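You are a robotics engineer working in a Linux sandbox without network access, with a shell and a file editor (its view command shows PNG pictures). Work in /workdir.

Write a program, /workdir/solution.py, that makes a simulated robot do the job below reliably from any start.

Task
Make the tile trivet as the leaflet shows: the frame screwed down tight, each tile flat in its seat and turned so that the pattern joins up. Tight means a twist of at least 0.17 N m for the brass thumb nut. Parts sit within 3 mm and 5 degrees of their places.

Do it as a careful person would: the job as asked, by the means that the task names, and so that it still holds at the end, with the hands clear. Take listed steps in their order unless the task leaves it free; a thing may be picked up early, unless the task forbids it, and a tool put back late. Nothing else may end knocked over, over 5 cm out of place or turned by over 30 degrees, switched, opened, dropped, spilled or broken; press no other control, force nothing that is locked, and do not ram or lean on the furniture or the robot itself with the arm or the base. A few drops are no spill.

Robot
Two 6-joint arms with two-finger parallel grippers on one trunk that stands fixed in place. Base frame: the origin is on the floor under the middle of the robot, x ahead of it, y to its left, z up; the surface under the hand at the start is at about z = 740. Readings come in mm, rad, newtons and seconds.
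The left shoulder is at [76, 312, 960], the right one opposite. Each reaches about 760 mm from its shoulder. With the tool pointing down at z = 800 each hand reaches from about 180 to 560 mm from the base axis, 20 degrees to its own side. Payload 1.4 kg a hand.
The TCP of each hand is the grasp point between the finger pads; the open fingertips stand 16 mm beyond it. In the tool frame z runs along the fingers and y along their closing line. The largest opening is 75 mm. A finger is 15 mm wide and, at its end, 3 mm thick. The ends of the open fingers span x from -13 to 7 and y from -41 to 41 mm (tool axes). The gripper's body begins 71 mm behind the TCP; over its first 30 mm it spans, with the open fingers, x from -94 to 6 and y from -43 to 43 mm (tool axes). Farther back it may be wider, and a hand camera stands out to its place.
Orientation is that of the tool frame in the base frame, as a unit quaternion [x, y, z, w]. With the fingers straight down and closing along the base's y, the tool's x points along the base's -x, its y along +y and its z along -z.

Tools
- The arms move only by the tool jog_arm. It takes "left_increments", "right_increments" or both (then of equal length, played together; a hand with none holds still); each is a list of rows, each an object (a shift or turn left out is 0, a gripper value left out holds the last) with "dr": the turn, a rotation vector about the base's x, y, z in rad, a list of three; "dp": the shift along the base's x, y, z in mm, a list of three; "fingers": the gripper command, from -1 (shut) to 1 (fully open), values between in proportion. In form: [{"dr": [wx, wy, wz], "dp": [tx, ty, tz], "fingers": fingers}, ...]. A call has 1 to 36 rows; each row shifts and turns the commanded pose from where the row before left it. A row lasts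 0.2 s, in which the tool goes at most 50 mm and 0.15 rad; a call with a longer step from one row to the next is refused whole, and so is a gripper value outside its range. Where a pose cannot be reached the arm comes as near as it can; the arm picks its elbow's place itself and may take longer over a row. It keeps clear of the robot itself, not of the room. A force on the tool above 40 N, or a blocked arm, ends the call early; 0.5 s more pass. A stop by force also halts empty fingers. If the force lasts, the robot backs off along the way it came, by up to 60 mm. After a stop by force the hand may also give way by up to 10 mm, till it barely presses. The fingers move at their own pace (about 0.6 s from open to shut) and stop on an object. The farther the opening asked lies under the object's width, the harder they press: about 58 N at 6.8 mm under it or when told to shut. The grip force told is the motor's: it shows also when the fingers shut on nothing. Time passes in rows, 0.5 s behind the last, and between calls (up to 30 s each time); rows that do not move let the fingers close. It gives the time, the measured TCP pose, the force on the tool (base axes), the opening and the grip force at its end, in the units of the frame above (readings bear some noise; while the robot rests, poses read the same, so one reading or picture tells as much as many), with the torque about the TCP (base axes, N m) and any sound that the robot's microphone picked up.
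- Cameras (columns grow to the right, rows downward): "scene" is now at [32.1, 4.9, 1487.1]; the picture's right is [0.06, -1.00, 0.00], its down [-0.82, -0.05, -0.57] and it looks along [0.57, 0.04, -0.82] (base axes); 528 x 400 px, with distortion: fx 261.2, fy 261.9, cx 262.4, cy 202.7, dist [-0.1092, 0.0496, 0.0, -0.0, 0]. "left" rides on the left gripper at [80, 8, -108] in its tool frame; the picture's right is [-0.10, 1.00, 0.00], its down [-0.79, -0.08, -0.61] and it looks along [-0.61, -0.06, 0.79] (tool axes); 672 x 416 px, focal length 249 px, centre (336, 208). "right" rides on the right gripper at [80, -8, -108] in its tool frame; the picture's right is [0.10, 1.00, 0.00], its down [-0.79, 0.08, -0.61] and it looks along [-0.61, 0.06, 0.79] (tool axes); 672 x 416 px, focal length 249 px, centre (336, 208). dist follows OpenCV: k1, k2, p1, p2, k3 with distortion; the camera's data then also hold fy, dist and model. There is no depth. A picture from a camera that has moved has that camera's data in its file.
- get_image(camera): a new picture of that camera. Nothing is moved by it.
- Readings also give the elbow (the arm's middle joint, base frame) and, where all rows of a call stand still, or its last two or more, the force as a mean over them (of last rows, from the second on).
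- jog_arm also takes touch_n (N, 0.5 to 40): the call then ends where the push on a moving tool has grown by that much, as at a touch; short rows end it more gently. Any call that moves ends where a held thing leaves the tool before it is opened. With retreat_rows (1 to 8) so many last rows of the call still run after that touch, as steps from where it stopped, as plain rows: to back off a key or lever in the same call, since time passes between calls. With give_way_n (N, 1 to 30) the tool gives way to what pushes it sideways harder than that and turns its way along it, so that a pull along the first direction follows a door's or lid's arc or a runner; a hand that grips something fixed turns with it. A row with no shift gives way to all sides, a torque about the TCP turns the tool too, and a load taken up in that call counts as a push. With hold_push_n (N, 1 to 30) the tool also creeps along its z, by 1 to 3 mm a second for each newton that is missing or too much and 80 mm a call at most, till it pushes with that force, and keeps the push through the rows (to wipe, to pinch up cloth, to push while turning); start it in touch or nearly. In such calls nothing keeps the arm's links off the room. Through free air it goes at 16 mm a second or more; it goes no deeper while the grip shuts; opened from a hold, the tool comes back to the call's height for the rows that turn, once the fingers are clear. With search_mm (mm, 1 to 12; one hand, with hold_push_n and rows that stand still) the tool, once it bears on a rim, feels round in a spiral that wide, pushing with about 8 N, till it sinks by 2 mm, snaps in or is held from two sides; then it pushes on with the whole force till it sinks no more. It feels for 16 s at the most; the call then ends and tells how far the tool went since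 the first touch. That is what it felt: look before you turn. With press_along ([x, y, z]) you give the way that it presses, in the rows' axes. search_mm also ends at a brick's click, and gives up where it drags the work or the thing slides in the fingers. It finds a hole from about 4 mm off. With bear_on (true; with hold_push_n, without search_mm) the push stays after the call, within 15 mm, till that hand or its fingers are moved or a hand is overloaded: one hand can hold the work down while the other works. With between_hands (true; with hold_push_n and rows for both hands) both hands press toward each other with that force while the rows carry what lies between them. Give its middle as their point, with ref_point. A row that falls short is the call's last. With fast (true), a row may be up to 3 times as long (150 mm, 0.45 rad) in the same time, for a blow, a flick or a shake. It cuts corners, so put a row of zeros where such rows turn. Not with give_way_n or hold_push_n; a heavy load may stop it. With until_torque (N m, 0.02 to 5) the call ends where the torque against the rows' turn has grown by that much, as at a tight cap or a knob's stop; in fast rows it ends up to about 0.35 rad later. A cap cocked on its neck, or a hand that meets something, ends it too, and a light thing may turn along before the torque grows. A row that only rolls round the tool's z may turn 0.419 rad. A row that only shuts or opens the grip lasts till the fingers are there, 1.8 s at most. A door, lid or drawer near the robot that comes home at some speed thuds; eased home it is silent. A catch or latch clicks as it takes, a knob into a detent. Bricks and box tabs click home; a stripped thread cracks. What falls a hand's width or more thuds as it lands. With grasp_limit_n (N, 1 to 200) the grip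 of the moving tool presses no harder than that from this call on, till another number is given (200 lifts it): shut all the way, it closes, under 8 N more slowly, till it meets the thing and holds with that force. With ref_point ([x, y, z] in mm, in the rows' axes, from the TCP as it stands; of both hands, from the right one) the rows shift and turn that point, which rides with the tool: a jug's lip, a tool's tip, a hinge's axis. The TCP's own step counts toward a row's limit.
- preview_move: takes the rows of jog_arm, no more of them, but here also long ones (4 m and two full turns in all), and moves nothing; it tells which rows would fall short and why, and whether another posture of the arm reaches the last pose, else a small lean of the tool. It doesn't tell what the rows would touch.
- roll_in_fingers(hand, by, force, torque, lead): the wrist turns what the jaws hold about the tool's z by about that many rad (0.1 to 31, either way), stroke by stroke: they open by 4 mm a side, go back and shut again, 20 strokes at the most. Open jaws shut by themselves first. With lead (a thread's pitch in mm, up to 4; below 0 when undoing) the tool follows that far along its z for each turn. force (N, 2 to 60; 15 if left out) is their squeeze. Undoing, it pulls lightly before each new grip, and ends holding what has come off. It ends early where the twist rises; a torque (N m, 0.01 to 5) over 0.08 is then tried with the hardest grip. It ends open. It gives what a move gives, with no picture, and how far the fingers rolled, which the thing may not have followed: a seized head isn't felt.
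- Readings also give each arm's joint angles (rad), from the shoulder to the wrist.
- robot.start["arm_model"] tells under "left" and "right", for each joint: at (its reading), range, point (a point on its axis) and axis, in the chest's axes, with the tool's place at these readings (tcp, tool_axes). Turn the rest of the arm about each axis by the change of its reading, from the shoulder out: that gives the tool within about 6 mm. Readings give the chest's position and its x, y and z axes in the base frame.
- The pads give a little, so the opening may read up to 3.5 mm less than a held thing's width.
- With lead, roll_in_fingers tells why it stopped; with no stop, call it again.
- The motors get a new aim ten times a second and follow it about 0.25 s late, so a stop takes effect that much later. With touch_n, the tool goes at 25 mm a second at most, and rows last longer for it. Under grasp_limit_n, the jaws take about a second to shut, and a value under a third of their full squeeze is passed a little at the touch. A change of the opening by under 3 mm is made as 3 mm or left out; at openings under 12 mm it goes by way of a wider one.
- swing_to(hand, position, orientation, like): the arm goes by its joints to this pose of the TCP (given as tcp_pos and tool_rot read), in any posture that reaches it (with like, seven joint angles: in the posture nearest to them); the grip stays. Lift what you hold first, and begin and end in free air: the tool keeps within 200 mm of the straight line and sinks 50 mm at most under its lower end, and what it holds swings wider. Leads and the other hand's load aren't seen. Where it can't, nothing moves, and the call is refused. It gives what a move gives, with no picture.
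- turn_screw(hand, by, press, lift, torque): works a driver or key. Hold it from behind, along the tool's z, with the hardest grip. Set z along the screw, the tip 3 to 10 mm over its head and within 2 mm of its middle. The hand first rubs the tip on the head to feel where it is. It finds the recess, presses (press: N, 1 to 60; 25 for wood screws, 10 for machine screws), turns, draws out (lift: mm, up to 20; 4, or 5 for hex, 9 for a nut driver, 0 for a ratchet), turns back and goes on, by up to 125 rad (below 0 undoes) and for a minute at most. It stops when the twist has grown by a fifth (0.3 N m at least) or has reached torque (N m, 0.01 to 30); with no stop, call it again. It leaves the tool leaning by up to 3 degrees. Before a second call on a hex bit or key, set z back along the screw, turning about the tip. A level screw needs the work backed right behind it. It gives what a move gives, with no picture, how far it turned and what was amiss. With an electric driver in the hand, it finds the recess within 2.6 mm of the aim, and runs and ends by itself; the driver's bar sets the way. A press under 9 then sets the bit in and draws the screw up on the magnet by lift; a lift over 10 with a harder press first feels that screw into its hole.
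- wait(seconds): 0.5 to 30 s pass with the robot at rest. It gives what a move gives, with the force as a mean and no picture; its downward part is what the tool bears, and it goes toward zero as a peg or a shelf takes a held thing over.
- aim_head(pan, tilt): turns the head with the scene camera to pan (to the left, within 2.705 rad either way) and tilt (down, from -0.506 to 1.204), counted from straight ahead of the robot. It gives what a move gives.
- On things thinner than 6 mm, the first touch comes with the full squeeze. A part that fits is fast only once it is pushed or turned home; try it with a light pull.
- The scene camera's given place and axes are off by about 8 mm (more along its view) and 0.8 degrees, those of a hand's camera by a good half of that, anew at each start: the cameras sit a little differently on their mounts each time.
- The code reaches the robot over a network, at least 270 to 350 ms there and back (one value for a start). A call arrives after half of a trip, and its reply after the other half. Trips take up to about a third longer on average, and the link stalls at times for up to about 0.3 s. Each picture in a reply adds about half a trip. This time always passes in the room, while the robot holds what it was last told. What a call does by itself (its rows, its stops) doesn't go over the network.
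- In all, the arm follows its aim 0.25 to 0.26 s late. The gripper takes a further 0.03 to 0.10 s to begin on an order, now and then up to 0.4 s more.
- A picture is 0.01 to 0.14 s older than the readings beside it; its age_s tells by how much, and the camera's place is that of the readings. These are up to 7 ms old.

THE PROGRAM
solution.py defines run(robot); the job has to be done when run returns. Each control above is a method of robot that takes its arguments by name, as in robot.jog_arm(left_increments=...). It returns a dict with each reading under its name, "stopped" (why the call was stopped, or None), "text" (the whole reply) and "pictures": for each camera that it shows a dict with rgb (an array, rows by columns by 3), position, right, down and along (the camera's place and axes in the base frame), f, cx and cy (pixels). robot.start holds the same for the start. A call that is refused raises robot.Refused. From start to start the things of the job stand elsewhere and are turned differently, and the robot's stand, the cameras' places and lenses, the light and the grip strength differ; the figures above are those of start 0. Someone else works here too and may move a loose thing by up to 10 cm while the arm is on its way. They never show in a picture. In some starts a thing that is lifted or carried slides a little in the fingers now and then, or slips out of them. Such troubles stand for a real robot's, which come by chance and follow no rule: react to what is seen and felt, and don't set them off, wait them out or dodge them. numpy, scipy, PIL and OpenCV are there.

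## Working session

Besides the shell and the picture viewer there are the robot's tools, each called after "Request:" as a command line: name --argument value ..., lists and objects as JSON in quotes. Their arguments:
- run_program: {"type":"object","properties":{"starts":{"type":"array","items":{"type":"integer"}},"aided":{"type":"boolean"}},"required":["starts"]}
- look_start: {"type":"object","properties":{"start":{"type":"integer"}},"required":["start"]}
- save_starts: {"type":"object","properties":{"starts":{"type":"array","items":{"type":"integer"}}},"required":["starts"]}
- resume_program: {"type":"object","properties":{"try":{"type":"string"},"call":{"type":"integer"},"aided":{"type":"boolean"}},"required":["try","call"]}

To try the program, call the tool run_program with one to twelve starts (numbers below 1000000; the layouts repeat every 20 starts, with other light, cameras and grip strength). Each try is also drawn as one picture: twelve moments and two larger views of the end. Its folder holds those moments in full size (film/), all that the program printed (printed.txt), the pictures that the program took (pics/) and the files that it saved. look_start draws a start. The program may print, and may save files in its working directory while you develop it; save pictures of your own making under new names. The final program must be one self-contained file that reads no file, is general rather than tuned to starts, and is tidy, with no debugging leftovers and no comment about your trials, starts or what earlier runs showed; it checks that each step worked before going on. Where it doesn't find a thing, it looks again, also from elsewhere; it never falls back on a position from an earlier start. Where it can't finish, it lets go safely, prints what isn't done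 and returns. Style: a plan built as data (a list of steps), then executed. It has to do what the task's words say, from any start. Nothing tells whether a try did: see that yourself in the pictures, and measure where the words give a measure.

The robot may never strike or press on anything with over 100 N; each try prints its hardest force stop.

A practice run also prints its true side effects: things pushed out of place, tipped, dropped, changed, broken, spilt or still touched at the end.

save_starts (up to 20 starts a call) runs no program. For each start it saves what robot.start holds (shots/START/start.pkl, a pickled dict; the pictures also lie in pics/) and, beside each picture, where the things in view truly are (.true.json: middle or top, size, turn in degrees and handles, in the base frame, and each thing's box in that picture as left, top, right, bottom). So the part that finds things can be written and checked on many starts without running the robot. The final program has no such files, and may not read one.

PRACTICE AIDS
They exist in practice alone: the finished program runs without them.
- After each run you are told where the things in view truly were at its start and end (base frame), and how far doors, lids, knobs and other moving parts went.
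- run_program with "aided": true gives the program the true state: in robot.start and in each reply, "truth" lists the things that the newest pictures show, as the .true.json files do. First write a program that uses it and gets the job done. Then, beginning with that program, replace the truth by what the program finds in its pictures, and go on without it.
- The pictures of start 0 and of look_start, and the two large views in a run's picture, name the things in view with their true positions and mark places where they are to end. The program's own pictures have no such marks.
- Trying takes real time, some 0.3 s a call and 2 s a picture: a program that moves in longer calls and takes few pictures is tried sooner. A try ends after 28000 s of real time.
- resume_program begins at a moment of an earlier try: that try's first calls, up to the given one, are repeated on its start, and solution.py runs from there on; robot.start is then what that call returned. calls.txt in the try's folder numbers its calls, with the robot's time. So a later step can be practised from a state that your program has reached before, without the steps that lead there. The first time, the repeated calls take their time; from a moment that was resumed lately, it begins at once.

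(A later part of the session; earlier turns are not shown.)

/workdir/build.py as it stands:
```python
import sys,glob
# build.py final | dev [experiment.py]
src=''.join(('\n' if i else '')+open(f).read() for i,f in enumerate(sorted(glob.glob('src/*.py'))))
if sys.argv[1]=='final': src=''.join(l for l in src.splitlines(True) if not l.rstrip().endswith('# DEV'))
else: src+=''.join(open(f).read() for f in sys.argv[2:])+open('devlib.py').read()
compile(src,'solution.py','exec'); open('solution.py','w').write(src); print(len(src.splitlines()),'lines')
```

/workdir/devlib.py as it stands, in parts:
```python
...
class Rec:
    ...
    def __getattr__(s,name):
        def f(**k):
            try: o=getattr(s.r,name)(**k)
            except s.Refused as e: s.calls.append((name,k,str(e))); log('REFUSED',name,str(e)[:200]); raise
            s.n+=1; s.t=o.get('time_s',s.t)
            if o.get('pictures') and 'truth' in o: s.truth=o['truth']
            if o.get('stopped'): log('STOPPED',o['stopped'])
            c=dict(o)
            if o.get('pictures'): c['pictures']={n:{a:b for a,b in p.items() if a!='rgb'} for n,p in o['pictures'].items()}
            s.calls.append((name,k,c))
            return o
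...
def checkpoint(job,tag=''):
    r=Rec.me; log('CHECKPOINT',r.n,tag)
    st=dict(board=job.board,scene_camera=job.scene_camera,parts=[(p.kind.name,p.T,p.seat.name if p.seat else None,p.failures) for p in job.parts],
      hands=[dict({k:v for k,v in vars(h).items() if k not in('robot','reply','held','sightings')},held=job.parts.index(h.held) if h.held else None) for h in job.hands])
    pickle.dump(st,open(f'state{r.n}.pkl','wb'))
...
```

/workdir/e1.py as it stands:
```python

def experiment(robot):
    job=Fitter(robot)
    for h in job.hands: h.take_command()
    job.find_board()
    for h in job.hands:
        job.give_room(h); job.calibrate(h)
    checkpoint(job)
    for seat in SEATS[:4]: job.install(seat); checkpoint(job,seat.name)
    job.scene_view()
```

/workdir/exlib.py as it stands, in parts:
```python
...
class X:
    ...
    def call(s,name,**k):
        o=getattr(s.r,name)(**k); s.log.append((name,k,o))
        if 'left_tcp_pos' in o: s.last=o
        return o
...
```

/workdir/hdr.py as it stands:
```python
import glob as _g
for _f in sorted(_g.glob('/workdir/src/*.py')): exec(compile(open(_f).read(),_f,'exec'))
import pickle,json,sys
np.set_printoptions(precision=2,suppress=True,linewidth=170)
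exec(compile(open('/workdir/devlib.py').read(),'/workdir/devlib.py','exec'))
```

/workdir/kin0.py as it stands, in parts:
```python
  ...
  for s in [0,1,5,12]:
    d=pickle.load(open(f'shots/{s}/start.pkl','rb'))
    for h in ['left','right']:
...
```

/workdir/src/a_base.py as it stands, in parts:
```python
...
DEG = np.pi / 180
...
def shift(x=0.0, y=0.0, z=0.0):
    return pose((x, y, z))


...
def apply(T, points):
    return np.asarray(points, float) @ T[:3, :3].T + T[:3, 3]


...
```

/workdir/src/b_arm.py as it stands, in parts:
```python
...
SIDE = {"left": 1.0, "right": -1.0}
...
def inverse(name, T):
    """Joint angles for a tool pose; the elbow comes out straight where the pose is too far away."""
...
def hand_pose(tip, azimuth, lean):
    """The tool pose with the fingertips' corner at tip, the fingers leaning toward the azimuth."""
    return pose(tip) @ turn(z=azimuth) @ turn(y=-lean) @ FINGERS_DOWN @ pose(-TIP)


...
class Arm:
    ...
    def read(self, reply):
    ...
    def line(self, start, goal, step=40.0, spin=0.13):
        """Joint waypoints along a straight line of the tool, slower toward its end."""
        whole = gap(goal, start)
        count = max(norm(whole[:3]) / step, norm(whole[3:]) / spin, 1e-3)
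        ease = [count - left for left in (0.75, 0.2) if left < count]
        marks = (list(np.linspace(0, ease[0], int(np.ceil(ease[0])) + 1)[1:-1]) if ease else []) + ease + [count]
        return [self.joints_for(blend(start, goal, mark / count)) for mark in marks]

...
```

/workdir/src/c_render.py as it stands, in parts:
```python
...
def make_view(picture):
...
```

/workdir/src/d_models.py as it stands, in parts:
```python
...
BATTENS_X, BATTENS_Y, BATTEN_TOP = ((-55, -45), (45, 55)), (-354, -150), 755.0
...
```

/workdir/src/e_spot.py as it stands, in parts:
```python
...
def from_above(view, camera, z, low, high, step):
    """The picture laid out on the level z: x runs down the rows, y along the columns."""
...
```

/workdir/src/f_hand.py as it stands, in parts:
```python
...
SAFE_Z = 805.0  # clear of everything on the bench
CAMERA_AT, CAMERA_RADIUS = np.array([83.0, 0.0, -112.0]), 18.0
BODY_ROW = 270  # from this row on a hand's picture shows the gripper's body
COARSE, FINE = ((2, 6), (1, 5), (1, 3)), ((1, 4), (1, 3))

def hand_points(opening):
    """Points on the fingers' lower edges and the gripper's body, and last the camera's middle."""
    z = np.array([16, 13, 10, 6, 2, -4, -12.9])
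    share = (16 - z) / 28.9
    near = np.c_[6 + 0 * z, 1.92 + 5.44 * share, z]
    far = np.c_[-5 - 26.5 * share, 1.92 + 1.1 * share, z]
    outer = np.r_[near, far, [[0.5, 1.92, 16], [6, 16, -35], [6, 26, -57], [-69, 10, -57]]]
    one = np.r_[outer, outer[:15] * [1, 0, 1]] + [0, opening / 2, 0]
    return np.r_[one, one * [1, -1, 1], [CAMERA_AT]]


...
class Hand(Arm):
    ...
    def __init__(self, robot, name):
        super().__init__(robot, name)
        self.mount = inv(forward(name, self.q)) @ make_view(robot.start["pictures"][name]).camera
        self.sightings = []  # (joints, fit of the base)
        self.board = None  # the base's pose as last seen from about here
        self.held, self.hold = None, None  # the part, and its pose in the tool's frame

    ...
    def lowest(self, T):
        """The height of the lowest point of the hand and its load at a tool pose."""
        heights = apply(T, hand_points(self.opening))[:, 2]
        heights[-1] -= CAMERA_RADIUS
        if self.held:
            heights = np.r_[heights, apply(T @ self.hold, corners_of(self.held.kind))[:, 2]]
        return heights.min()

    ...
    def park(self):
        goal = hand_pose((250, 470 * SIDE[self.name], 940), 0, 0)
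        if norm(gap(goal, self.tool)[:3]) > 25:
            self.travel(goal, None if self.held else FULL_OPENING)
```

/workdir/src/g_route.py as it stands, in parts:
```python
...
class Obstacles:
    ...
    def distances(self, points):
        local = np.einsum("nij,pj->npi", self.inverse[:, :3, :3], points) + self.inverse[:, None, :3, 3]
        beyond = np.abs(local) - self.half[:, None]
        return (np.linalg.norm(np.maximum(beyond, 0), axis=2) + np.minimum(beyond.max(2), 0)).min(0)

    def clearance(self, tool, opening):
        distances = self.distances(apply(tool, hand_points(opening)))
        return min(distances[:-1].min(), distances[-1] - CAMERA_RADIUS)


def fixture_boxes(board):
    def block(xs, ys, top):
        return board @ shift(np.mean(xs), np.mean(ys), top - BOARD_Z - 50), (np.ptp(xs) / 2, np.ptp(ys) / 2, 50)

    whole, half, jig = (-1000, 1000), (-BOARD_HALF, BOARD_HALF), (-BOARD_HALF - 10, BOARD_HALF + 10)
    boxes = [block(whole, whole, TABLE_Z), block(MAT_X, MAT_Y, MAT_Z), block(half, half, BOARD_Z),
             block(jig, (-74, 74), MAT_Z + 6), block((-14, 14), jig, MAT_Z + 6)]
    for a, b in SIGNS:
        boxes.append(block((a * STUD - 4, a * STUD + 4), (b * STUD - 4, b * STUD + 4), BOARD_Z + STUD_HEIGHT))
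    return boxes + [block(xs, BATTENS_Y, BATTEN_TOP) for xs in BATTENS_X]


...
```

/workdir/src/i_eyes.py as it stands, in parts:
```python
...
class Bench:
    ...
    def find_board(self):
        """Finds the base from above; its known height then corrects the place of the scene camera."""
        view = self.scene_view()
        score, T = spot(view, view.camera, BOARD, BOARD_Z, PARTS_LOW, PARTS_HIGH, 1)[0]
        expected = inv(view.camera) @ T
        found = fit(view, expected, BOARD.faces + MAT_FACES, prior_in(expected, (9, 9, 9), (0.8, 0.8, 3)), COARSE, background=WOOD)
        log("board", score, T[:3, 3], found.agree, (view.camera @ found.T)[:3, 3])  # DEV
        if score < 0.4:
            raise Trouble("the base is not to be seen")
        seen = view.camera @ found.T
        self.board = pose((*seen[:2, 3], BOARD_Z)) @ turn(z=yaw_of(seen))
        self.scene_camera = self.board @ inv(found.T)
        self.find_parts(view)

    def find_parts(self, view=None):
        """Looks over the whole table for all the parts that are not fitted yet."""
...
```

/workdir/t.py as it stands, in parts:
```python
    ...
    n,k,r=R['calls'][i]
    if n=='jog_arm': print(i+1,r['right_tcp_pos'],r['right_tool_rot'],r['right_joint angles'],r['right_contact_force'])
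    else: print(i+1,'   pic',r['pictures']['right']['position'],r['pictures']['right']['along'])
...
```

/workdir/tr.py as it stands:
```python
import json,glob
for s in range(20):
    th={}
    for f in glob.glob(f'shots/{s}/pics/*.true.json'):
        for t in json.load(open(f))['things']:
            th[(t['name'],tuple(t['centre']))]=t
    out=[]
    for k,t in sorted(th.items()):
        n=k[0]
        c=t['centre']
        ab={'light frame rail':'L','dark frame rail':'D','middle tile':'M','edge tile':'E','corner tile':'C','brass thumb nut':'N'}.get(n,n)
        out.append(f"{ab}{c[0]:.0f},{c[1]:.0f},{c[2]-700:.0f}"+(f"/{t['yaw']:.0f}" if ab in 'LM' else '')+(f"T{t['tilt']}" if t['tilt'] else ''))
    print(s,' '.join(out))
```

View /workdir/runs/009_start1/film.png

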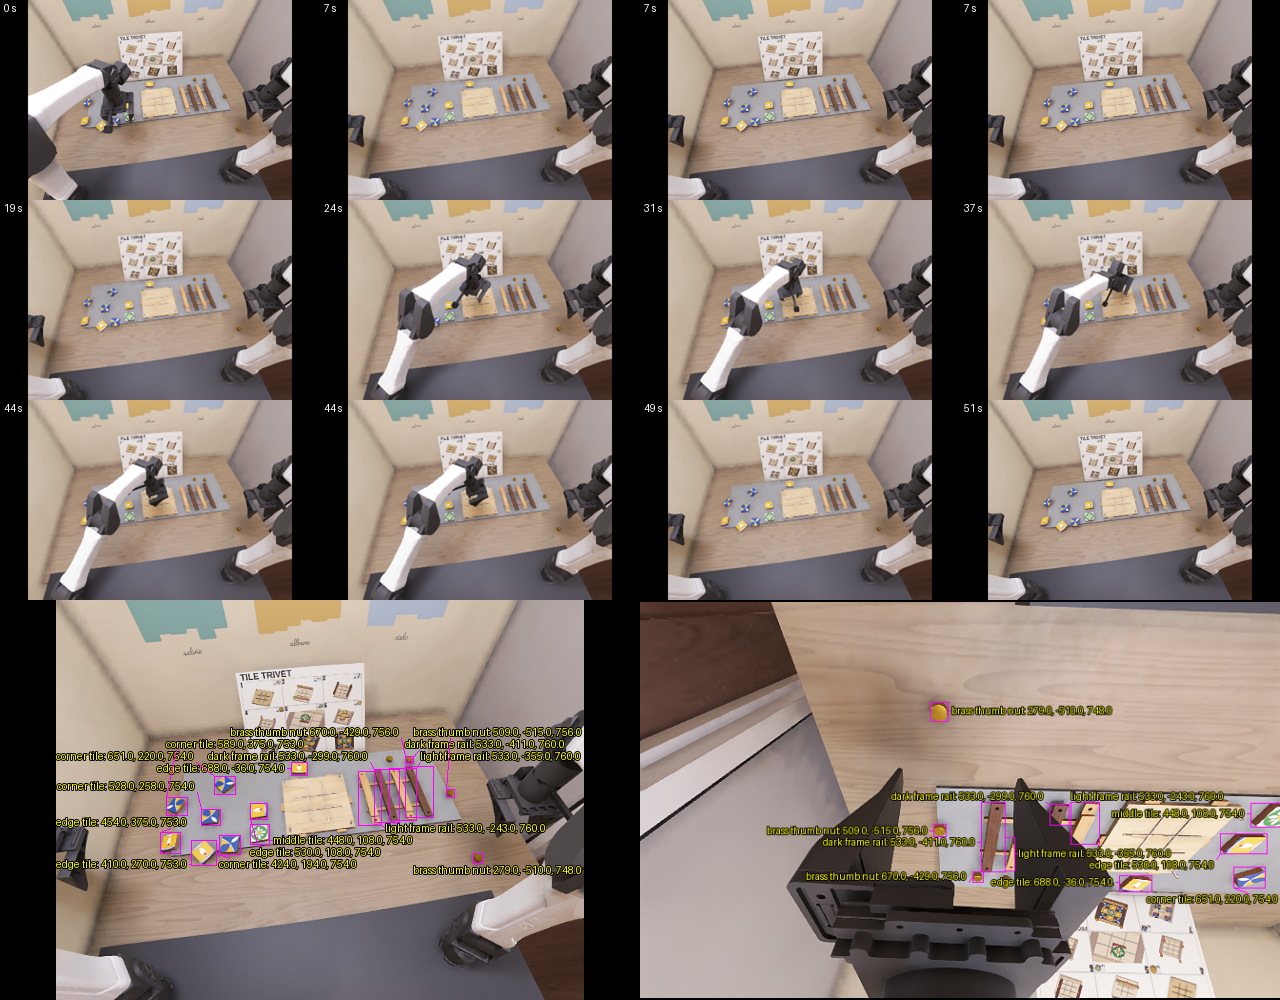

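```bash
cd /workdir; cat > walls.py <<'EOF'
exec(open('hdr.py').read())
ims=[]
for s in [1,0,13,2,3,4,5,6]:
    st=pickle.load(open(f'shots/{s}/start.pkl','rb')); v=make_view(st['pictures']['scene'])
    rgb,clear=from_above(v,v.camera,740,(100,-1000),(1000,1000),3.2)
    im=np.ascontiguousarray(rgb[::-1,::-1,::-1].clip(0,255).astype(np.uint8))
    for y in range(-900,1000,100):
        c=int((1000-y)/3.2); cv2.line(im,(c,0),(c,12),(0,0,255),1); cv2.putText(im,str(y//100),(c-6,24),0,.35,(0,0,255),1); cv2.line(im,(c,130),(c,140),(0,0,255),1)
    for x in range(200,1000,100):
        r=int((1000-x)/3.2); cv2.line(im,(0,r),(10,r),(0,0,255),1); cv2.putText(im,str(x//100),(12,r+4),0,.35,(0,0,255),1)
    cv2.putText(im,f's{s}',(300,270),0,.6,(0,255,255),1); ims.append(im)
    print(s,np.round(st['left_tcp_pos']),np.round(st['right_tcp_pos']))
cv2.imwrite('v/o.png',np.vstack([np.hstack(ims[i:i+2]) for i in range(0,8,2)]))
EOF
python3 walls.py; python3 tr.py | cut -c1-260
```

```text
1 [314. 110. 964.] [ 253. -474.  960.]
0 [249. 479. 991.] [ 272. -440.  959.]
13 [282. 570. 965.] [ 285. -423.  999.]
2 [ 249.  480. 1019.] [ 270. -445.  960.]
3 [267. 451. 960.] [ 255. -471.  960.]
4 [314. 108. 963.] [ 245. -479.  960.]
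5 [275. 445. 993.] [ 249. -481.  959.]
6 [ 291.  169. 1012.] [ 267. -451.  984.]
0 N441,-407,56 N512,-416,56 N590,-398,56 C490,392,54 C528,480,52T11 C574,368,54 C691,287,54 D533,-311,60 D533,-199,60 E364,341,46 E505,303,54 E530,208,54 E631,179,54 L533,-255,60/0 L533,-143,60/0 M466,195,54/91
1 N279,-510,48 N509,-515,56 N670,-429,56 C424,194,54 C528,258,54 C589,375,53T12 C651,220,54 D533,-411,60 D533,-299,60 E410,270,53T13 E454,375,53T16 E530,108,54 E688,-36,54 L533,-355,60/0 L533,-243,60/0 M448,108,54/-86
2 N349,-371,48 N399,-279,48 N597,-380,56 C365,322,46 C408,470,53T17 C624,423,54 C690,299,54 D533,-311,60 D533,-199,60 E476,351,54 E494,425,54 E530,208,54 E612,294,54 L533,-255,60/0 L533,-143,60/0 M448,208,54/-86
3 N402,-499,49T10 N495,-566,48 N701,-434,56 C355,260,46 C431,365,54 C683,118,54 C701,271,54 D533,-411,60 D533,-299,60 E458,203,54 E532,329,54 E569,116,54 E673,197,54 L533,-355,60/0 L533,-243,60/0 M467,99,54/-53
4 N328,-480,48 N451,-493,56 N668,-410,56 C424,213,54 C530,280,54 C594,380,52T12 C642,104,54 D533,-411,60 D533,-299,60 E272,204,46 E392,350,51T9 E572,87,54 E612,194,54 L533,-355,60/0 L533,-243,60/0 M448,108,54/-86
5 N400,-458,48 N446,-561,48 N685,-419,56 C450,199,54 C503,353,54 C612,169,54 C711,262,54 D533,-411,60 D533,-299,60 E406,330,53T12 E530,108,54 E530,194,54 E692,19,54 L533,-355,60/0 L533,-243,60/0 M448,108,54/-86
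6 N305,-403,48 N510,-451,48 N673,-312,56 C355,291,46 C530,380,54 C540,290,54 C637,208,54 D533,-311,60 D533,-199,60 E269,336,46 E523,447,54 E554,182,54 E688,72,54 L533,-255,60/0 L533,-143,60/0 M448,208,54/-86
7 N289,-382,48 N349,-340,48 N595,-461,56 C444,221,54 C469,364,54 C702,36,54 C708,278,54 D533,-411,60 D533,-299,60 E320,252,46 E527,220,54 E582,111,54 E695,178,54 L533,-355,60/0 L533,-243,60/0 M439,128,54/-114
8 N256,-399,48 N271,-296,48 N544,-351,56 C412,474,53T17 C526,425,54 C658,387,54 C687,216,54 D533,-311,60 D533,-199,60 E282,310,46 E472,314,54 E536,231,54 E688,301,54 L533,-255,60/0 L533,-143,60/0 M448,208,54/-86
9 N334,-424,48 N339,-570,48 N668,-371,56 C335,245,46 C525,264,54 C670,356,54 C686,137,54 D533,-411,60 D533,-299,60 E444,271,54 E499,380,52T11 E522,137,54 E698,14,54 L533,-355,60/0 L533,-243,60/0 M448,108,54/-86
10 N294,-285,48 N392,-507,48 N606,-483,48 C343,332,46 C452,295,54 C656,377,54 C664,174,54 D533,-361,60 D533,-249,60 E503,407,54 E513,127,54 E536,206,54 E666,253,54 L533,-305,60/0 L533,-193,60/0 M448,158,54/-86
11 N395,-400,51T82 N443,-518,48 N535,-484,51T82 C317,335,46 C404,238,52T13 C607,377,54 C612,158,54 D533,-361,60 D533,-249,60 E457,394,54 E530,244,54 E540,129,54 E677,252,54 L533,-305,60/0 L533,-193,60/0 M431,136,54/153
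12 N399,-260,48 N401,-333,48 N679,-238,56 C289,404,46 C477,359,54 C690,337,54 C702,462,54 D533,-261,60 D533,-149,60 E448,430,54 E488,530,52T11 E574,263,54 E689,235,54 L533,-205,60/0 L533,-93,60/0 M432,228,54/118
13 N373,-391,48 N399,-197,48 N662,-317,56 C454,380,54 C530,430,54 C631,501,54 C694,353,54 D533,-261,60 D533,-149,60 E257,377,46 E423,489,54 E530,303,54 E650,223,54 L533,-205,60/0 L533,-93,60/0 M448,258,54/-86
14 N297,-489,48 N384,-559,48 N672,-350,56 C394,354,51T9 C493,367,54 C640,335,54 C670,99,54 D533,-411,60 D533,-299,60 E317,193,46 E468,242,54 E530,108,54 E624,216,54 L533,-355,60/0 L533,-243,60/0 M448,108,54/-86
15 N334,-281,48 N382,-429,48 N687,-208,56 C505,332,54 C525,514,54 C667,499,54 C681,383,54 D533,-261,60 D533,-149,60 E248,415,46 E348,399,46 E530,258,54 E702,267,54 L533,-205,60/0 L533,-93,60/0 M455,230,54/-148
16 N332,-240,48 N505,-412,48 N612,-329,56 C329,362,46 C504,490,54 C623,500,54 C698,103,54 D533,-261,60 D533,-149,60 E425,496,54 E451,411,54 E538,287,54 E648,279,54 L533,-205,60/0 L533,-93,60/0 M432,236,54/-17
17 N267,-337,48 N367,-249,48 N536,-380,49T10 C442,317,54 C530,356,54 C621,460,54 C680,19,54 D533,-261,60 D533,-149,60 E317,332,46 E453,463,54 E515,232,54 E699,341,54 L533,-205,60/0 L533,-93,60/0 M430,235,54/9
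18 N281,-250,48 N355,-438,48 N708,-326,56 C454,357,54 C516,436,54 C681,157,54 C694,433,54 D533,-311,60 D533,-199,60 E307,328,46 E428,456,54 E601,212,54 E695,299,54 L533,-255,60/0 L533,-143,60/0 M448,208,54/-86
19 N327,-478,48 N479,-413,56 N575,-430,49T10 C348,308,46 C530,380,54 C644,433,54 C687,131,54 D533,-311,60 D533,-199,60 E435,451,54 E527,476,53T12 E530,208,54 E701,267,54 L533,-255,60/0 L533,-143,60/0 M448,208,54/-86
```

View /workdir/v/o.png

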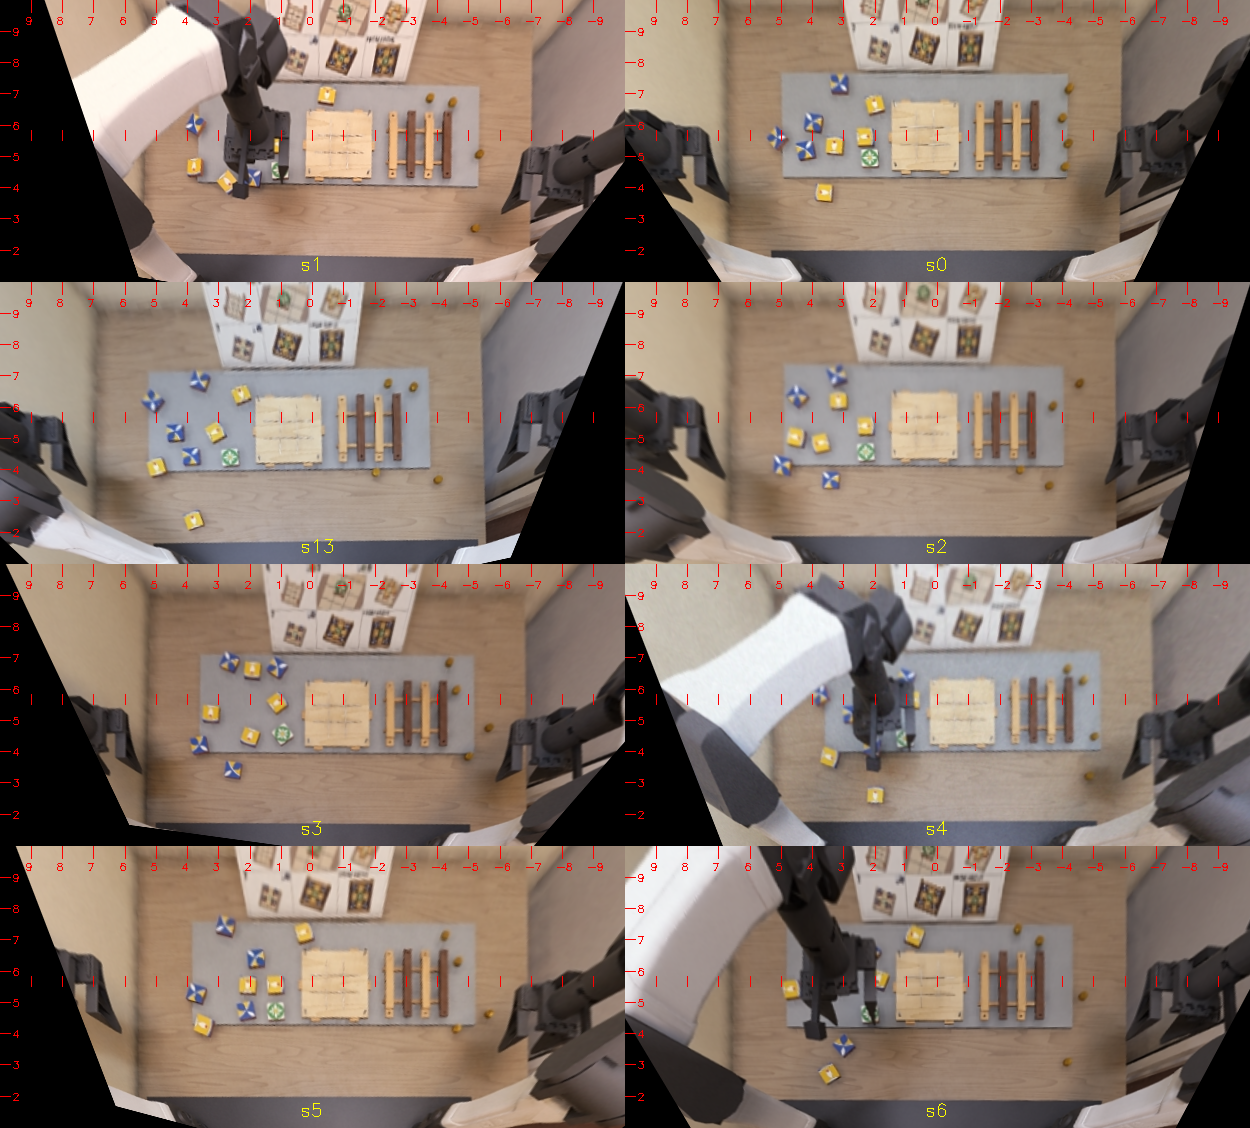

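```bash
cd /workdir; python3 - <<'EOF'
p='src/f_hand.py'; s=open(p).read()
s=s.replace('''CAMERA_AT, CAMERA_RADIUS = np.array([83.0, 0.0, -112.0]), 18.0
''','''BULK = np.array([[83, 0, -112, 18], [-44, 0, -95, 62], [-44, 0, -166, 55], [-44, 0, -230, 55]])  # camera, body, wrist: x, y, z, radius
''')
s=s.replace('''    """Points on the fingers' lower edges and the gripper's body, and last the camera's middle."""''','''    """Points on the fingers' lower edges and balls for the rest of the hand, with their radii."""''')
s=s.replace('''    return np.r_[one, one * [1, -1, 1], [CAMERA_AT]]''','''    return np.r_[one, one * [1, -1, 1], BULK[:, :3]], np.r_[np.zeros(2 * len(one)), BULK[:, 3]]''')
s=s.replace("def hand_points(opening):","@functools.lru_cache(16)\ndef hand_points(opening):")
s=s.replace('''        heights = apply(T, hand_points(self.opening))[:, 2]
        heights[-1] -= CAMERA_RADIUS
''','''        points, radii = hand_points(self.opening)
        heights = apply(T, points)[:, 2] - radii
''')
s=s.replace('''        goal = hand_pose((250, 470 * SIDE[self.name], 940), 0, 0)
''','''        goal = hand_pose((240, self.parking, 985), 0.3 * SIDE[self.name], 15 * DEG)
''')
s=s.replace('''        self.sightings = []''','''        self.parking = PARKING[name]
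        self.sightings = []''')
s=s.replace('''BODY_ROW =''','''PARKING = {"left": 400.0, "right": -490.0}  # y at which a hand waits, out of the scene camera's view
BODY_ROW =''')
open(p,'w').write(s)
p='src/g_route.py'; s=open(p).read()
s=s.replace('''        distances = self.distances(apply(tool, hand_points(opening)))
        return min(distances[:-1].min(), distances[-1] - CAMERA_RADIUS)''','''        points, radii = hand_points(opening)
        return (self.distances(apply(tool, points)) - radii).min()''')
s=s.replace('''    return boxes + [block(xs, BATTENS_Y, BATTEN_TOP) for xs in BATTENS_X]''','''    wall = (board @ shift(y=WALL_Y + 500), (1000, 500, 1000))
    return boxes + [block(xs, BATTENS_Y, BATTEN_TOP) for xs in BATTENS_X] + [wall]''')
open(p,'w').write(s)
p='src/d_models.py'; s=open(p).read()
s=s.replace('''SIGNS =''','''WALL_Y = 585.0  # the wall at the table's left end, less some room
SIGNS =''')
open(p,'w').write(s)
p='src/i_eyes.py'; s=open(p).read()
s=s.replace('''        self.find_parts(view)
''','''        self.hands[0].parking = self.board[1, 3] + WALL_Y - 110
''')
open(p,'w').write(s)
p='e1.py'; s=open(p).read()
s=s.replace("    checkpoint(job)\n","    job.find_parts(); checkpoint(job)\n")
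open(p,'w').write(s)
EOF
cat > t3.py <<'EOF'
exec(open('hdr.py').read())
for y in (400,550): 
    T=hand_pose((240,y,985),.3,15*DEG); print(inverse('left',T), apply(T,BULK[:,:3])[:,1]+BULK[:,3])
print(inverse('right',hand_pose((240,-490,985),-.3,15*DEG)))
EOF
python3 t3.py; python3 build.py dev e1.py
```

```text
[ 0.5 -0.3  2.   1.2 -0.1  0.2] [386.2 467.8 455.4 450.5]
[ 0.9  0.1  1.6  1.2 -0.2  0.6] [536.2 617.8 605.4 600.5]
[-0.8 -0.1  1.8  1.2  0.1 -0.5]
1660 lines
```

Request:
run_program --starts '[0,1,13,11]'

```text
start 0: the program ran to its end; ended at 186 s after 118 calls; force stops 0; side effects: trivet rail2 is still touched; picture: runs/012_start0/film.png
truly, at the start (base frame, mm): light frame rail middle [533.0, -143.0, 760.0], turned 0.0 degrees; light frame rail middle [533.0, -255.0, 760.0], turned 0.0 degrees; dark frame rail middle [533.0, -199.0, 760.0], turned 0.0 degrees; dark frame rail middle [533.0, -311.0, 760.0], turned 0.0 degrees; middle tile middle [466.0, 195.0, 754.0], turned 91.0 degrees; edge tile middle [364.0, 341.0, 746.0], turned -4.0 degrees; edge tile middle [505.0, 303.0, 754.0], turned -94.0 degrees; edge tile middle [530.0, 208.0, 754.0], turned -178.0 degrees; edge tile middle [631.0, 179.0, 754.0], turned -75.0 degrees; corner tile middle [528.0, 480.0, 752.0], turned -139.0 degrees; corner tile middle [490.0, 392.0, 754.0], turned -80.0 degrees; corner tile middle [691.0, 287.0, 754.0], turned 180.0 degrees; corner tile middle [574.0, 368.0, 754.0], turned -9.0 degrees; brass thumb nut middle [441.0, -407.0, 756.0], turned -55.0 degrees; brass thumb nut middle [512.0, -416.0, 756.0], turned 60.0 degrees; brass thumb nut middle [590.0, -398.0, 756.0], turned 38.0 degrees
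truly, at the end (base frame, mm): light frame rail middle [533.0, -143.0, 760.0], turned 0.0 degrees; light frame rail middle [619.0, 22.0, 789.0], turned 90.0 degrees; dark frame rail middle [533.0, -199.0, 760.0], turned 0.0 degrees; dark frame rail middle [533.0, -311.0, 760.0], turned 0.0 degrees; middle tile middle [466.0, 195.0, 754.0], turned 91.0 degrees; edge tile middle [364.0, 341.0, 746.0], turned -4.0 degrees; edge tile middle [505.0, 303.0, 754.0], turned -95.0 degrees; edge tile middle [530.0, 208.0, 754.0], turned -178.0 degrees; edge tile middle [631.0, 179.0, 754.0], turned -75.0 degrees; corner tile middle [528.0, 480.0, 752.0], turned -139.0 degrees; corner tile middle [490.0, 392.0, 754.0], turned -80.0 degrees; corner tile middle [691.0, 287.0, 754.0], turned 180.0 degrees; corner tile middle [574.0, 368.0, 754.0], turned -9.0 degrees; brass thumb nut middle [441.0, -407.0, 756.0], turned -55.0 degrees; brass thumb nut middle [512.0, -416.0, 756.0], turned 59.0 degrees; brass thumb nut middle [590.0, -398.0, 756.0], turned 38.0 degrees
solution.py", line 1594, in experiment
    for seat in SEATS[:4]: job.install(seat); checkpoint(job,seat.name)
                           ~~~~~~~~~~~^^^^^^
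  File "solution.py", line 1580, in install
    return self.insert(move.hand, seat, inv(self.board) @ move.end, move.grip)
           ~~~~~~~~~~~^^^^^^^^^^^^^^^^^^^^^^^^^^^^^^^^^^^^^^^^^^^^^^^^^^^^^^^^
  File "solution.py", line 1551, in insert
    T, at = self.pass_gate(hand, place, shift(z=seat.entry) @ tip, 0.7, 4)
            ~~~~~~~~~~~~~~^^^^^^^^^^^^^^^^^^^^^^^^^^^^^^^^^^^^^^^^^^^^^^^^
  File "solution.py", line 1542, in pass_gate
    raise Trouble(f"the {kind.name} does not go in")
<run_path>.Trouble: the light rail does not go in

calls 118 time 185.7 cpu 18

start 1: the program ran to its end; ended at 257 s after 150 calls; force stops 0; side effects: none; picture: runs/012_start1/film.png
truly, at the start (base frame, mm): light frame rail middle [533.0, -243.0, 760.0], turned 0.0 degrees; light frame rail middle [533.0, -355.0, 760.0], turned 0.0 degrees; dark frame rail middle [533.0, -299.0, 760.0], turned 0.0 degrees; dark frame rail middle [533.0, -411.0, 760.0], turned 0.0 degrees; middle tile middle [448.0, 108.0, 754.0], turned -86.0 degrees; edge tile middle [410.0, 270.0, 753.0], turned 130.0 degrees; edge tile middle [454.0, 375.0, 753.0], turned 87.0 degrees; edge tile middle [530.0, 108.0, 754.0], turned -178.0 degrees; edge tile middle [688.0, -36.0, 754.0], turned -99.0 degrees; corner tile middle [424.0, 194.0, 754.0], turned -97.0 degrees; corner tile middle [528.0, 258.0, 754.0], turned 178.0 degrees; corner tile middle [651.0, 220.0, 754.0], turned -139.0 degrees; corner tile middle [589.0, 375.0, 753.0], turned 57.0 degrees; brass thumb nut middle [509.0, -515.0, 756.0], turned -99.0 degrees; brass thumb nut middle [279.0, -510.0, 748.0], turned 109.0 degrees; brass thumb nut middle [670.0, -429.0, 756.0], turned -122.0 degrees
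truly, at the end (base frame, mm): light frame rail middle [625.0, -74.0, 763.0], turned 90.0 degrees; light frame rail middle [442.0, -75.0, 763.0], turned 90.0 degrees; dark frame rail middle [533.0, 16.0, 763.0], turned 0.0 degrees; dark frame rail middle [533.0, -166.0, 763.0], turned 0.0 degrees; middle tile middle [448.0, 108.0, 754.0], turned -86.0 degrees; edge tile middle [409.0, 270.0, 753.0], turned 130.0 degrees; edge tile middle [454.0, 375.0, 753.0], turned 88.0 degrees; edge tile middle [530.0, 108.0, 754.0], turned -178.0 degrees; edge tile middle [688.0, -36.0, 754.0], turned -99.0 degrees; corner tile middle [424.0, 194.0, 754.0], turned -97.0 degrees; corner tile middle [528.0, 258.0, 754.0], turned 178.0 degrees; corner tile middle [651.0, 220.0, 754.0], turned -139.0 degrees; corner tile middle [589.0, 375.0, 753.0], turned 57.0 degrees; brass thumb nut middle [509.0, -515.0, 756.0], turned -99.0 degrees; brass thumb nut middle [279.0, -510.0, 748.0], turned 109.0 degrees; brass thumb nut middle [670.0, -429.0, 756.0], turned -122.0 degrees
calls 150 time 256.7 cpu 18

start 13: the program ran to its end; ended at 208 s after 109 calls; force stops 0; side effects: none; picture: runs/012_start13/film.png
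truly, at the start (base frame, mm): light frame rail middle [533.0, -93.0, 760.0], turned 0.0 degrees; light frame rail middle [533.0, -205.0, 760.0], turned 0.0 degrees; dark frame rail middle [533.0, -149.0, 760.0], turned 0.0 degrees; dark frame rail middle [533.0, -261.0, 760.0], turned 0.0 degrees; middle tile middle [448.0, 258.0, 754.0], turned -86.0 degrees; edge tile middle [423.0, 489.0, 754.0], turned -73.0 degrees; edge tile middle [257.0, 377.0, 746.0], turned -72.0 degrees; edge tile middle [530.0, 303.0, 754.0], turned -151.0 degrees; edge tile middle [650.0, 223.0, 754.0], turned -67.0 degrees; corner tile middle [454.0, 380.0, 754.0], turned -87.0 degrees; corner tile middle [530.0, 430.0, 754.0], turned -87.0 degrees; corner tile middle [694.0, 353.0, 754.0], turned 71.0 degrees; corner tile middle [631.0, 501.0, 754.0], turned 142.0 degrees; brass thumb nut middle [399.0, -197.0, 748.0], turned -73.0 degrees; brass thumb nut middle [373.0, -391.0, 748.0], turned 173.0 degrees; brass thumb nut middle [662.0, -317.0, 756.0], turned 134.0 degrees
truly, at the end (base frame, mm): light frame rail middle [624.0, 75.0, 763.0], turned -90.0 degrees; light frame rail middle [441.0, 74.0, 763.0], turned 90.0 degrees; dark frame rail middle [533.0, -149.0, 760.0], turned 0.0 degrees; dark frame rail middle [533.0, -254.0, 760.0], turned -4.0 degrees; middle tile middle [448.0, 258.0, 754.0], turned -86.0 degrees; edge tile middle [423.0, 489.0, 754.0], turned -73.0 degrees; edge tile middle [257.0, 377.0, 746.0], turned -72.0 degrees; edge tile middle [530.0, 303.0, 754.0], turned -151.0 degrees; edge tile middle [650.0, 223.0, 754.0], turned -67.0 degrees; corner tile middle [454.0, 380.0, 754.0], turned -87.0 degrees; corner tile middle [530.0, 430.0, 754.0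], turned -87.0 degrees; corner tile middle [694.0, 353.0, 754.0], turned 71.0 degrees; corner tile middle [631.0, 501.0, 754.0], turned 142.0 degrees; brass thumb nut middle [399.0, -197.0, 748.0], turned -73.0 degrees; brass thumb nut middle [373.0, -391.0, 748.0], turned 173.0 degrees; brass thumb nut middle [662.0, -317.0, 756.0], turned 134.0 degrees
Traceback (most recent call last):
  File "solution.py", line 1641, in run
    try: (globals().get('experiment') or _run)(r)
         ~~~~~~~~~~~~~~~~~~~~~~~~~~~~~~~~~~~~~^^^
  File "solution.py", line 1594, in experiment
    for seat in SEATS[:4]: job.install(seat); checkpoint(job,seat.name)
                           ~~~~~~~~~~~^^^^^^
  File "solution.py", line 1578, in install
    move = self.take(part, choose)
  File "solution.py", line 1459, in take
    raise Trouble(f"the fingers missed the {part.kind.name}")
<run_path>.Trouble: the fingers missed the dark rail

calls 109 time 207.3 cpu 18

start 11: the program ran to its end; ended at 177 s after 111 calls; force stops 0; side effects: trivet rail2 is still touched; picture: runs/012_start11/film.png
truly, at the start (base frame, mm): light frame rail middle [533.0, -193.0, 760.0], turned 0.0 degrees; light frame rail middle [533.0, -305.0, 760.0], turned 0.0 degrees; dark frame rail middle [533.0, -249.0, 760.0], turned 0.0 degrees; dark frame rail middle [533.0, -361.0, 760.0], turned 0.0 degrees; middle tile middle [431.0, 136.0, 754.0], turned 153.0 degrees; edge tile middle [457.0, 394.0, 754.0], turned 170.0 degrees; edge tile middle [530.0, 244.0, 754.0], turned -93.0 degrees; edge tile middle [540.0, 129.0, 754.0], turned 80.0 degrees; edge tile middle [677.0, 252.0, 754.0], turned 145.0 degrees; corner tile middle [317.0, 335.0, 746.0], turned 71.0 degrees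; corner tile middle [404.0, 238.0, 752.0], turned -10.0 degrees; corner tile middle [612.0, 158.0, 754.0], turned -94.0 degrees; corner tile middle [607.0, 377.0, 754.0], turned 81.0 degrees; brass thumb nut middle [443.0, -518.0, 748.0], turned 163.0 degrees; brass thumb nut middle [395.0, -400.0, 751.0], turned -82.0 degrees; brass thumb nut middle [535.0, -484.0, 751.0], turned 81.0 degrees
truly, at the end (base frame, mm): light frame rail middle [533.0, -193.0, 760.0], turned 0.0 degrees; light frame rail middle [622.0, -27.0, 788.0], turned 90.0 degrees; dark frame rail middle [533.0, -249.0, 760.0], turned 0.0 degrees; dark frame rail middle [533.0, -361.0, 760.0], turned 0.0 degrees; middle tile middle [431.0, 136.0, 754.0], turned 153.0 degrees; edge tile middle [457.0, 394.0, 754.0], turned 170.0 degrees; edge tile middle [530.0, 244.0, 754.0], turned -93.0 degrees; edge tile middle [540.0, 129.0, 754.0], turned 80.0 degrees; edge tile middle [677.0, 252.0, 754.0], turned 145.0 degrees; corner tile middle [317.0, 335.0, 746.0], turned 71.0 degrees; corner tile middle [404.0, 238.0, 752.0], turned -10.0 degrees; corner tile middle [612.0, 158.0, 754.0], turned -94.0 degrees; corner tile middle [607.0, 377.0, 754.0], turned 81.0 degrees; brass thumb nut middle [443.0, -518.0, 748.0], turned 163.0 degrees; brass thumb nut middle [395.0, -400.0, 751.0], turned -82.0 degrees; brass thumb nut middle [535.0, -484.0, 751.0], turned 81.0 degrees
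solution.py", line 1594, in experiment
    for seat in SEATS[:4]: job.install(seat); checkpoint(job,seat.name)
                           ~~~~~~~~~~~^^^^^^
  File "solution.py", line 1580, in install
    return self.insert(move.hand, seat, inv(self.board) @ move.end, move.grip)
           ~~~~~~~~~~~^^^^^^^^^^^^^^^^^^^^^^^^^^^^^^^^^^^^^^^^^^^^^^^^^^^^^^^^
  File "solution.py", line 1551, in insert
    T, at = self.pass_gate(hand, place, shift(z=seat.entry) @ tip, 0.7, 4)
            ~~~~~~~~~~~~~~^^^^^^^^^^^^^^^^^^^^^^^^^^^^^^^^^^^^^^^^^^^^^^^^
  File "solution.py", line 1542, in pass_gate
    raise Trouble(f"the {kind.name} does not go in")
<run_path>.Trouble: the light rail does not go in

calls 111 time 176.5 cpu 17
```

```bash
cd /workdir; grep -v "found\|cal " runs/012_start0/log.txt | head -90
```

```text
   5     8 board 0.7132101058959961 [554.  36. 757.] 0.8806262230919765 [544.3  36.5 768. ]
  20    36 calibration [ -1.7   4.9  20.  -16.9  35.1  -3.9  -3.6 -11.6   6.2   8.    1.9] [0.2 -0.1 0.1 | -0.0 -0.1 -0.0]
  36    70 calibration [ 11.7  13.5   1.6  40.9 -38.7   3.1  -1.6  -6.   17.8  11.8   0.7] [0.2 -0.1 0.1 | -0.1 -0.1 0.0]
  38    76 CHECKPOINT 38 
  38    76 TAKE light rail right lean44 side0 az0 tip[-42.1   0.   -2.9] final cost9.3
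  40    93   with right lean44 side0 az0 tip[-27.1   0.   -2.9] final cost9.4 [542.3 -244.7 759.0 | -0.0 0.3 0.2]
  42    96   tip off [-3.2 1.8 0.6 | -0.0 0.5 0.3]
  45    99   tip off [-2.0 -1.1 11.1 | -0.5 0.6 -0.1]
  47   102   tip off [-1.6 -0.7 -0.3 | -0.2 0.5 -0.1]
  48   104   closed 22.9 58.3
  50   106   hold off [-2.0 -0.0 0.6 | -0.3 -0.8 -0.2] 22.9
  50   106 INSERT far rail rest 0.0 slant 15.999999999999993
  52   114   at [-4.7 0.2 26.5 | -15.3 1.1 -0.8] hold [-17.1 0.2 33.6] 0.84
  52   114      miss [ 7.6 -0.2 -1.7 -0.3 -1.7  2.6]
  54   116   at [-2.1 2.3 21.2 | -14.7 0.2 -0.1] hold [-17.2 0.3 33.3] 0.83
  54   116      miss [ 3.1 -1.3  1.3 -0.3 -0.3  0.5]
  56   118   at [-0.6 2.4 22.1 | -14.9 -0.2 0.0] hold [-17.1 0.2 33.3] 0.83
  56   118      miss [ 1.1 -1.7  0.7 -0.3  0.2 -0.1]
  58   120   at [-0.0 1.1 22.9 | -15.3 -0.3 0.0] hold [-17.2 0.2 33.4] 0.83
  58   120      miss [ 0.4 -0.2  0.3 -0.2  0.4 -0.2]
  60   122   at [-0.3 3.0 20.0 | -14.7 -0.1 0.0] hold [-17.2 0.2 33.4] 0.84
  62   124   at [-0.2 3.1 19.9 | -14.6 -0.1 0.0] hold [-17.2 0.2 33.4] 0.84
  63   127   not in
  65   128   at [-0.0 3.1 20.8 | -14.7 -0.1 0.0] hold [-17.2 0.2 33.4] 0.84
  65   128      miss [ 0.1 -2.2  1.5 -0.3  0.2 -0.2]
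  67   130   at [-0.5 2.4 20.7 | -14.7 0.0 -0.1] hold [-17.2 0.1 33.3] 0.84
  67   130      miss [ 0.8 -1.3  1.5 -0.3  0.   0.2]
  69   132   at [-0.5 2.4 20.7 | -14.7 0.0 -0.1] hold [-17.3 0.2 33.4] 0.84
  69   132      miss [ 0.6 -1.3  1.5 -0.3  0.   0.2]
  71   134   at [-0.2 2.0 20.4 | -14.9 -0.1 -0.1] hold [-17.2 0.2 33.3] 0.84
  71   134      miss [ 0.3 -0.6  1.7 -0.3  0.1  0.1]
  73   136   at [-0.1 1.9 20.5 | -15.1 -0.0 0.1] hold [-17.2 0.2 33.3] 0.85
  73   136      miss [ 0.2 -0.4  1.7 -0.2  0.  -0.4]
  75   138   at [1.0 2.1 18.6 | -15.1 -0.2 0.2] hold [-17.4 0.2 33.6] 0.84
  75   138      miss [-1.7 -0.   2.7 -0.2  0.4 -0.7]
  77   139   at [-0.4 2.2 22.6 | -15.4 0.1 0.1] hold [-17.1 0.2 33.3] 0.85
  77   139      miss [ 0.8 -1.7  0.5 -0.2 -0.3 -0.1]
  79   141   at [0.2 1.5 22.0 | -15.5 0.0 0.1] hold [-17.3 0.2 33.4] 0.86
  79   141      miss [-0.1 -0.5  0.8 -0.2 -0.1 -0.2]
  81   143   at [0.0 2.7 20.2 | -15.3 0.1 0.1] hold [-17.3 0.2 33.5] 0.86
  83   146   at [0.2 2.8 20.0 | -15.3 0.1 0.0] hold [-17.4 0.1 33.6] 0.86
  84   148   not in
  86   149   at [0.6 2.2 24.4 | -15.7 -0.0 -0.0] hold [-17.3 0.0 33.5] 0.87
  86   149      miss [-0.3 -2.4 -0.5 -0.1 -0.1  0. ]
  88   151   at [0.2 1.7 24.2 | -15.7 0.1 0.1] hold [-17.2 0.0 33.4] 0.86
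  88   151      miss [ 0.3 -1.6 -0.4 -0.2 -0.3 -0.3]
  90   153   at [-0.1 1.1 24.0 | -16.2 0.3 0.1] hold [-17.3 0.1 33.6] 0.87
  90   153      miss [ 0.6 -0.7 -0.3 -0.  -0.5 -0.1]
  92   155   at [-0.3 2.5 20.1 | -15.3 0.1 0.2] hold [-17.2 0.1 33.3] 0.87
  94   158   at [-0.5 2.7 20.0 | -15.2 0.1 0.1] hold [-17.1 0.1 33.1] 0.87
  95   160   not in
  97   162   at [-0.6 4.0 22.2 | -15.3 -0.0 0.1] hold [-17.2 0.0 33.2] 0.88
  97   162      miss [ 1.1 -4.1  0.7 -0.2 -0.1 -0.4]
  99   163   at [-0.4 2.6 22.5 | -15.8 0.0 0.1] hold [-17.3 0.1 33.3] 0.88
  99   163      miss [ 0.9 -2.3  0.5 -0.1 -0.1 -0.2]
 101   165   at [0.0 3.0 19.8 | -15.6 -0.2 0.2] hold [-17.3 0.2 33.3] 0.89
 101   165      miss [-0.1 -1.8  2.1 -0.1  0.3 -0.7]
 103   167   at [1.0 -2.4 32.8 | -18.1 -0.5 -0.4] hold [-17.3 0.1 33.6] 0.91
 103   167      miss [ 0.3  1.4 -5.2  0.3  0.2  1. ]
 105   169   at [-0.3 0.0 25.6 | -17.1 -0.2 -0.1] hold [-17.2 0.1 33.3] 0.91
 105   169      miss [ 1.2  0.3 -1.2  0.2  0.   0.3]
 107   171   at [-0.4 1.6 20.4 | -16.5 0.0 0.1] hold [-17.4 0.3 33.5] 0.91
 109   174   at [-0.2 1.7 20.3 | -16.5 -0.0 0.1] hold [-17.4 0.4 33.6] 0.91
 110   176   not in
 112   177   at [0.3 1.3 22.5 | -16.8 -0.2 0.0] hold [-17.5 0.2 33.5] 0.91
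 112   177      miss [-0.1 -0.4  0.6  0.2  0.2 -0.1]
 114   180   at [0.0 2.3 19.9 | -16.5 -0.0 0.1] hold [-17.4 0.3 33.6] 0.91
 116   182   at [0.2 2.4 19.7 | -16.4 -0.0 0.2] hold [-17.5 0.4 33.7] 0.91
 117   184   not in
 118   186 Traceback (most recent call last):
  File "solution.py", line 1641, in run
    try: (globals().get('experiment') or _run)(r)
         ~~~~~~~~~~~~~~~~~~~~~~~~~~~~~~~~~~~~~^^^
  File "solution.py", line 1594, in experiment
    for seat in SEATS[:4]: job.install(seat); checkpoint(job,seat.name)
                           ~~~~~~~~~~~^^^^^^
  File "solution.py", line 1580, in install
    return self.insert(move.hand, seat, inv(self.board) @ move.end, move.grip)
           ~~~~~~~~~~~^^^^^^^^^^^^^^^^^^^^^^^^^^^^^^^^^^^^^^^^^^^^^^^^^^^^^^^^
  File "solution.py", line 1551, in insert
    T, at = self.pass_gate(hand, place, shift(z=seat.entry) @ tip, 0.7, 4)
            ~~~~~~~~~~~~~~^^^^^^^^^^^^^^^^^^^^^^^^^^^^^^^^^^^^^^^^^^^^^^^^
  File "solution.py", line 1542, in pass_gate
    raise Trouble(f"the {kind.name} does not go in")
<run_path>.Trouble: the light rail does not go in

 118   186 cpu 18
```

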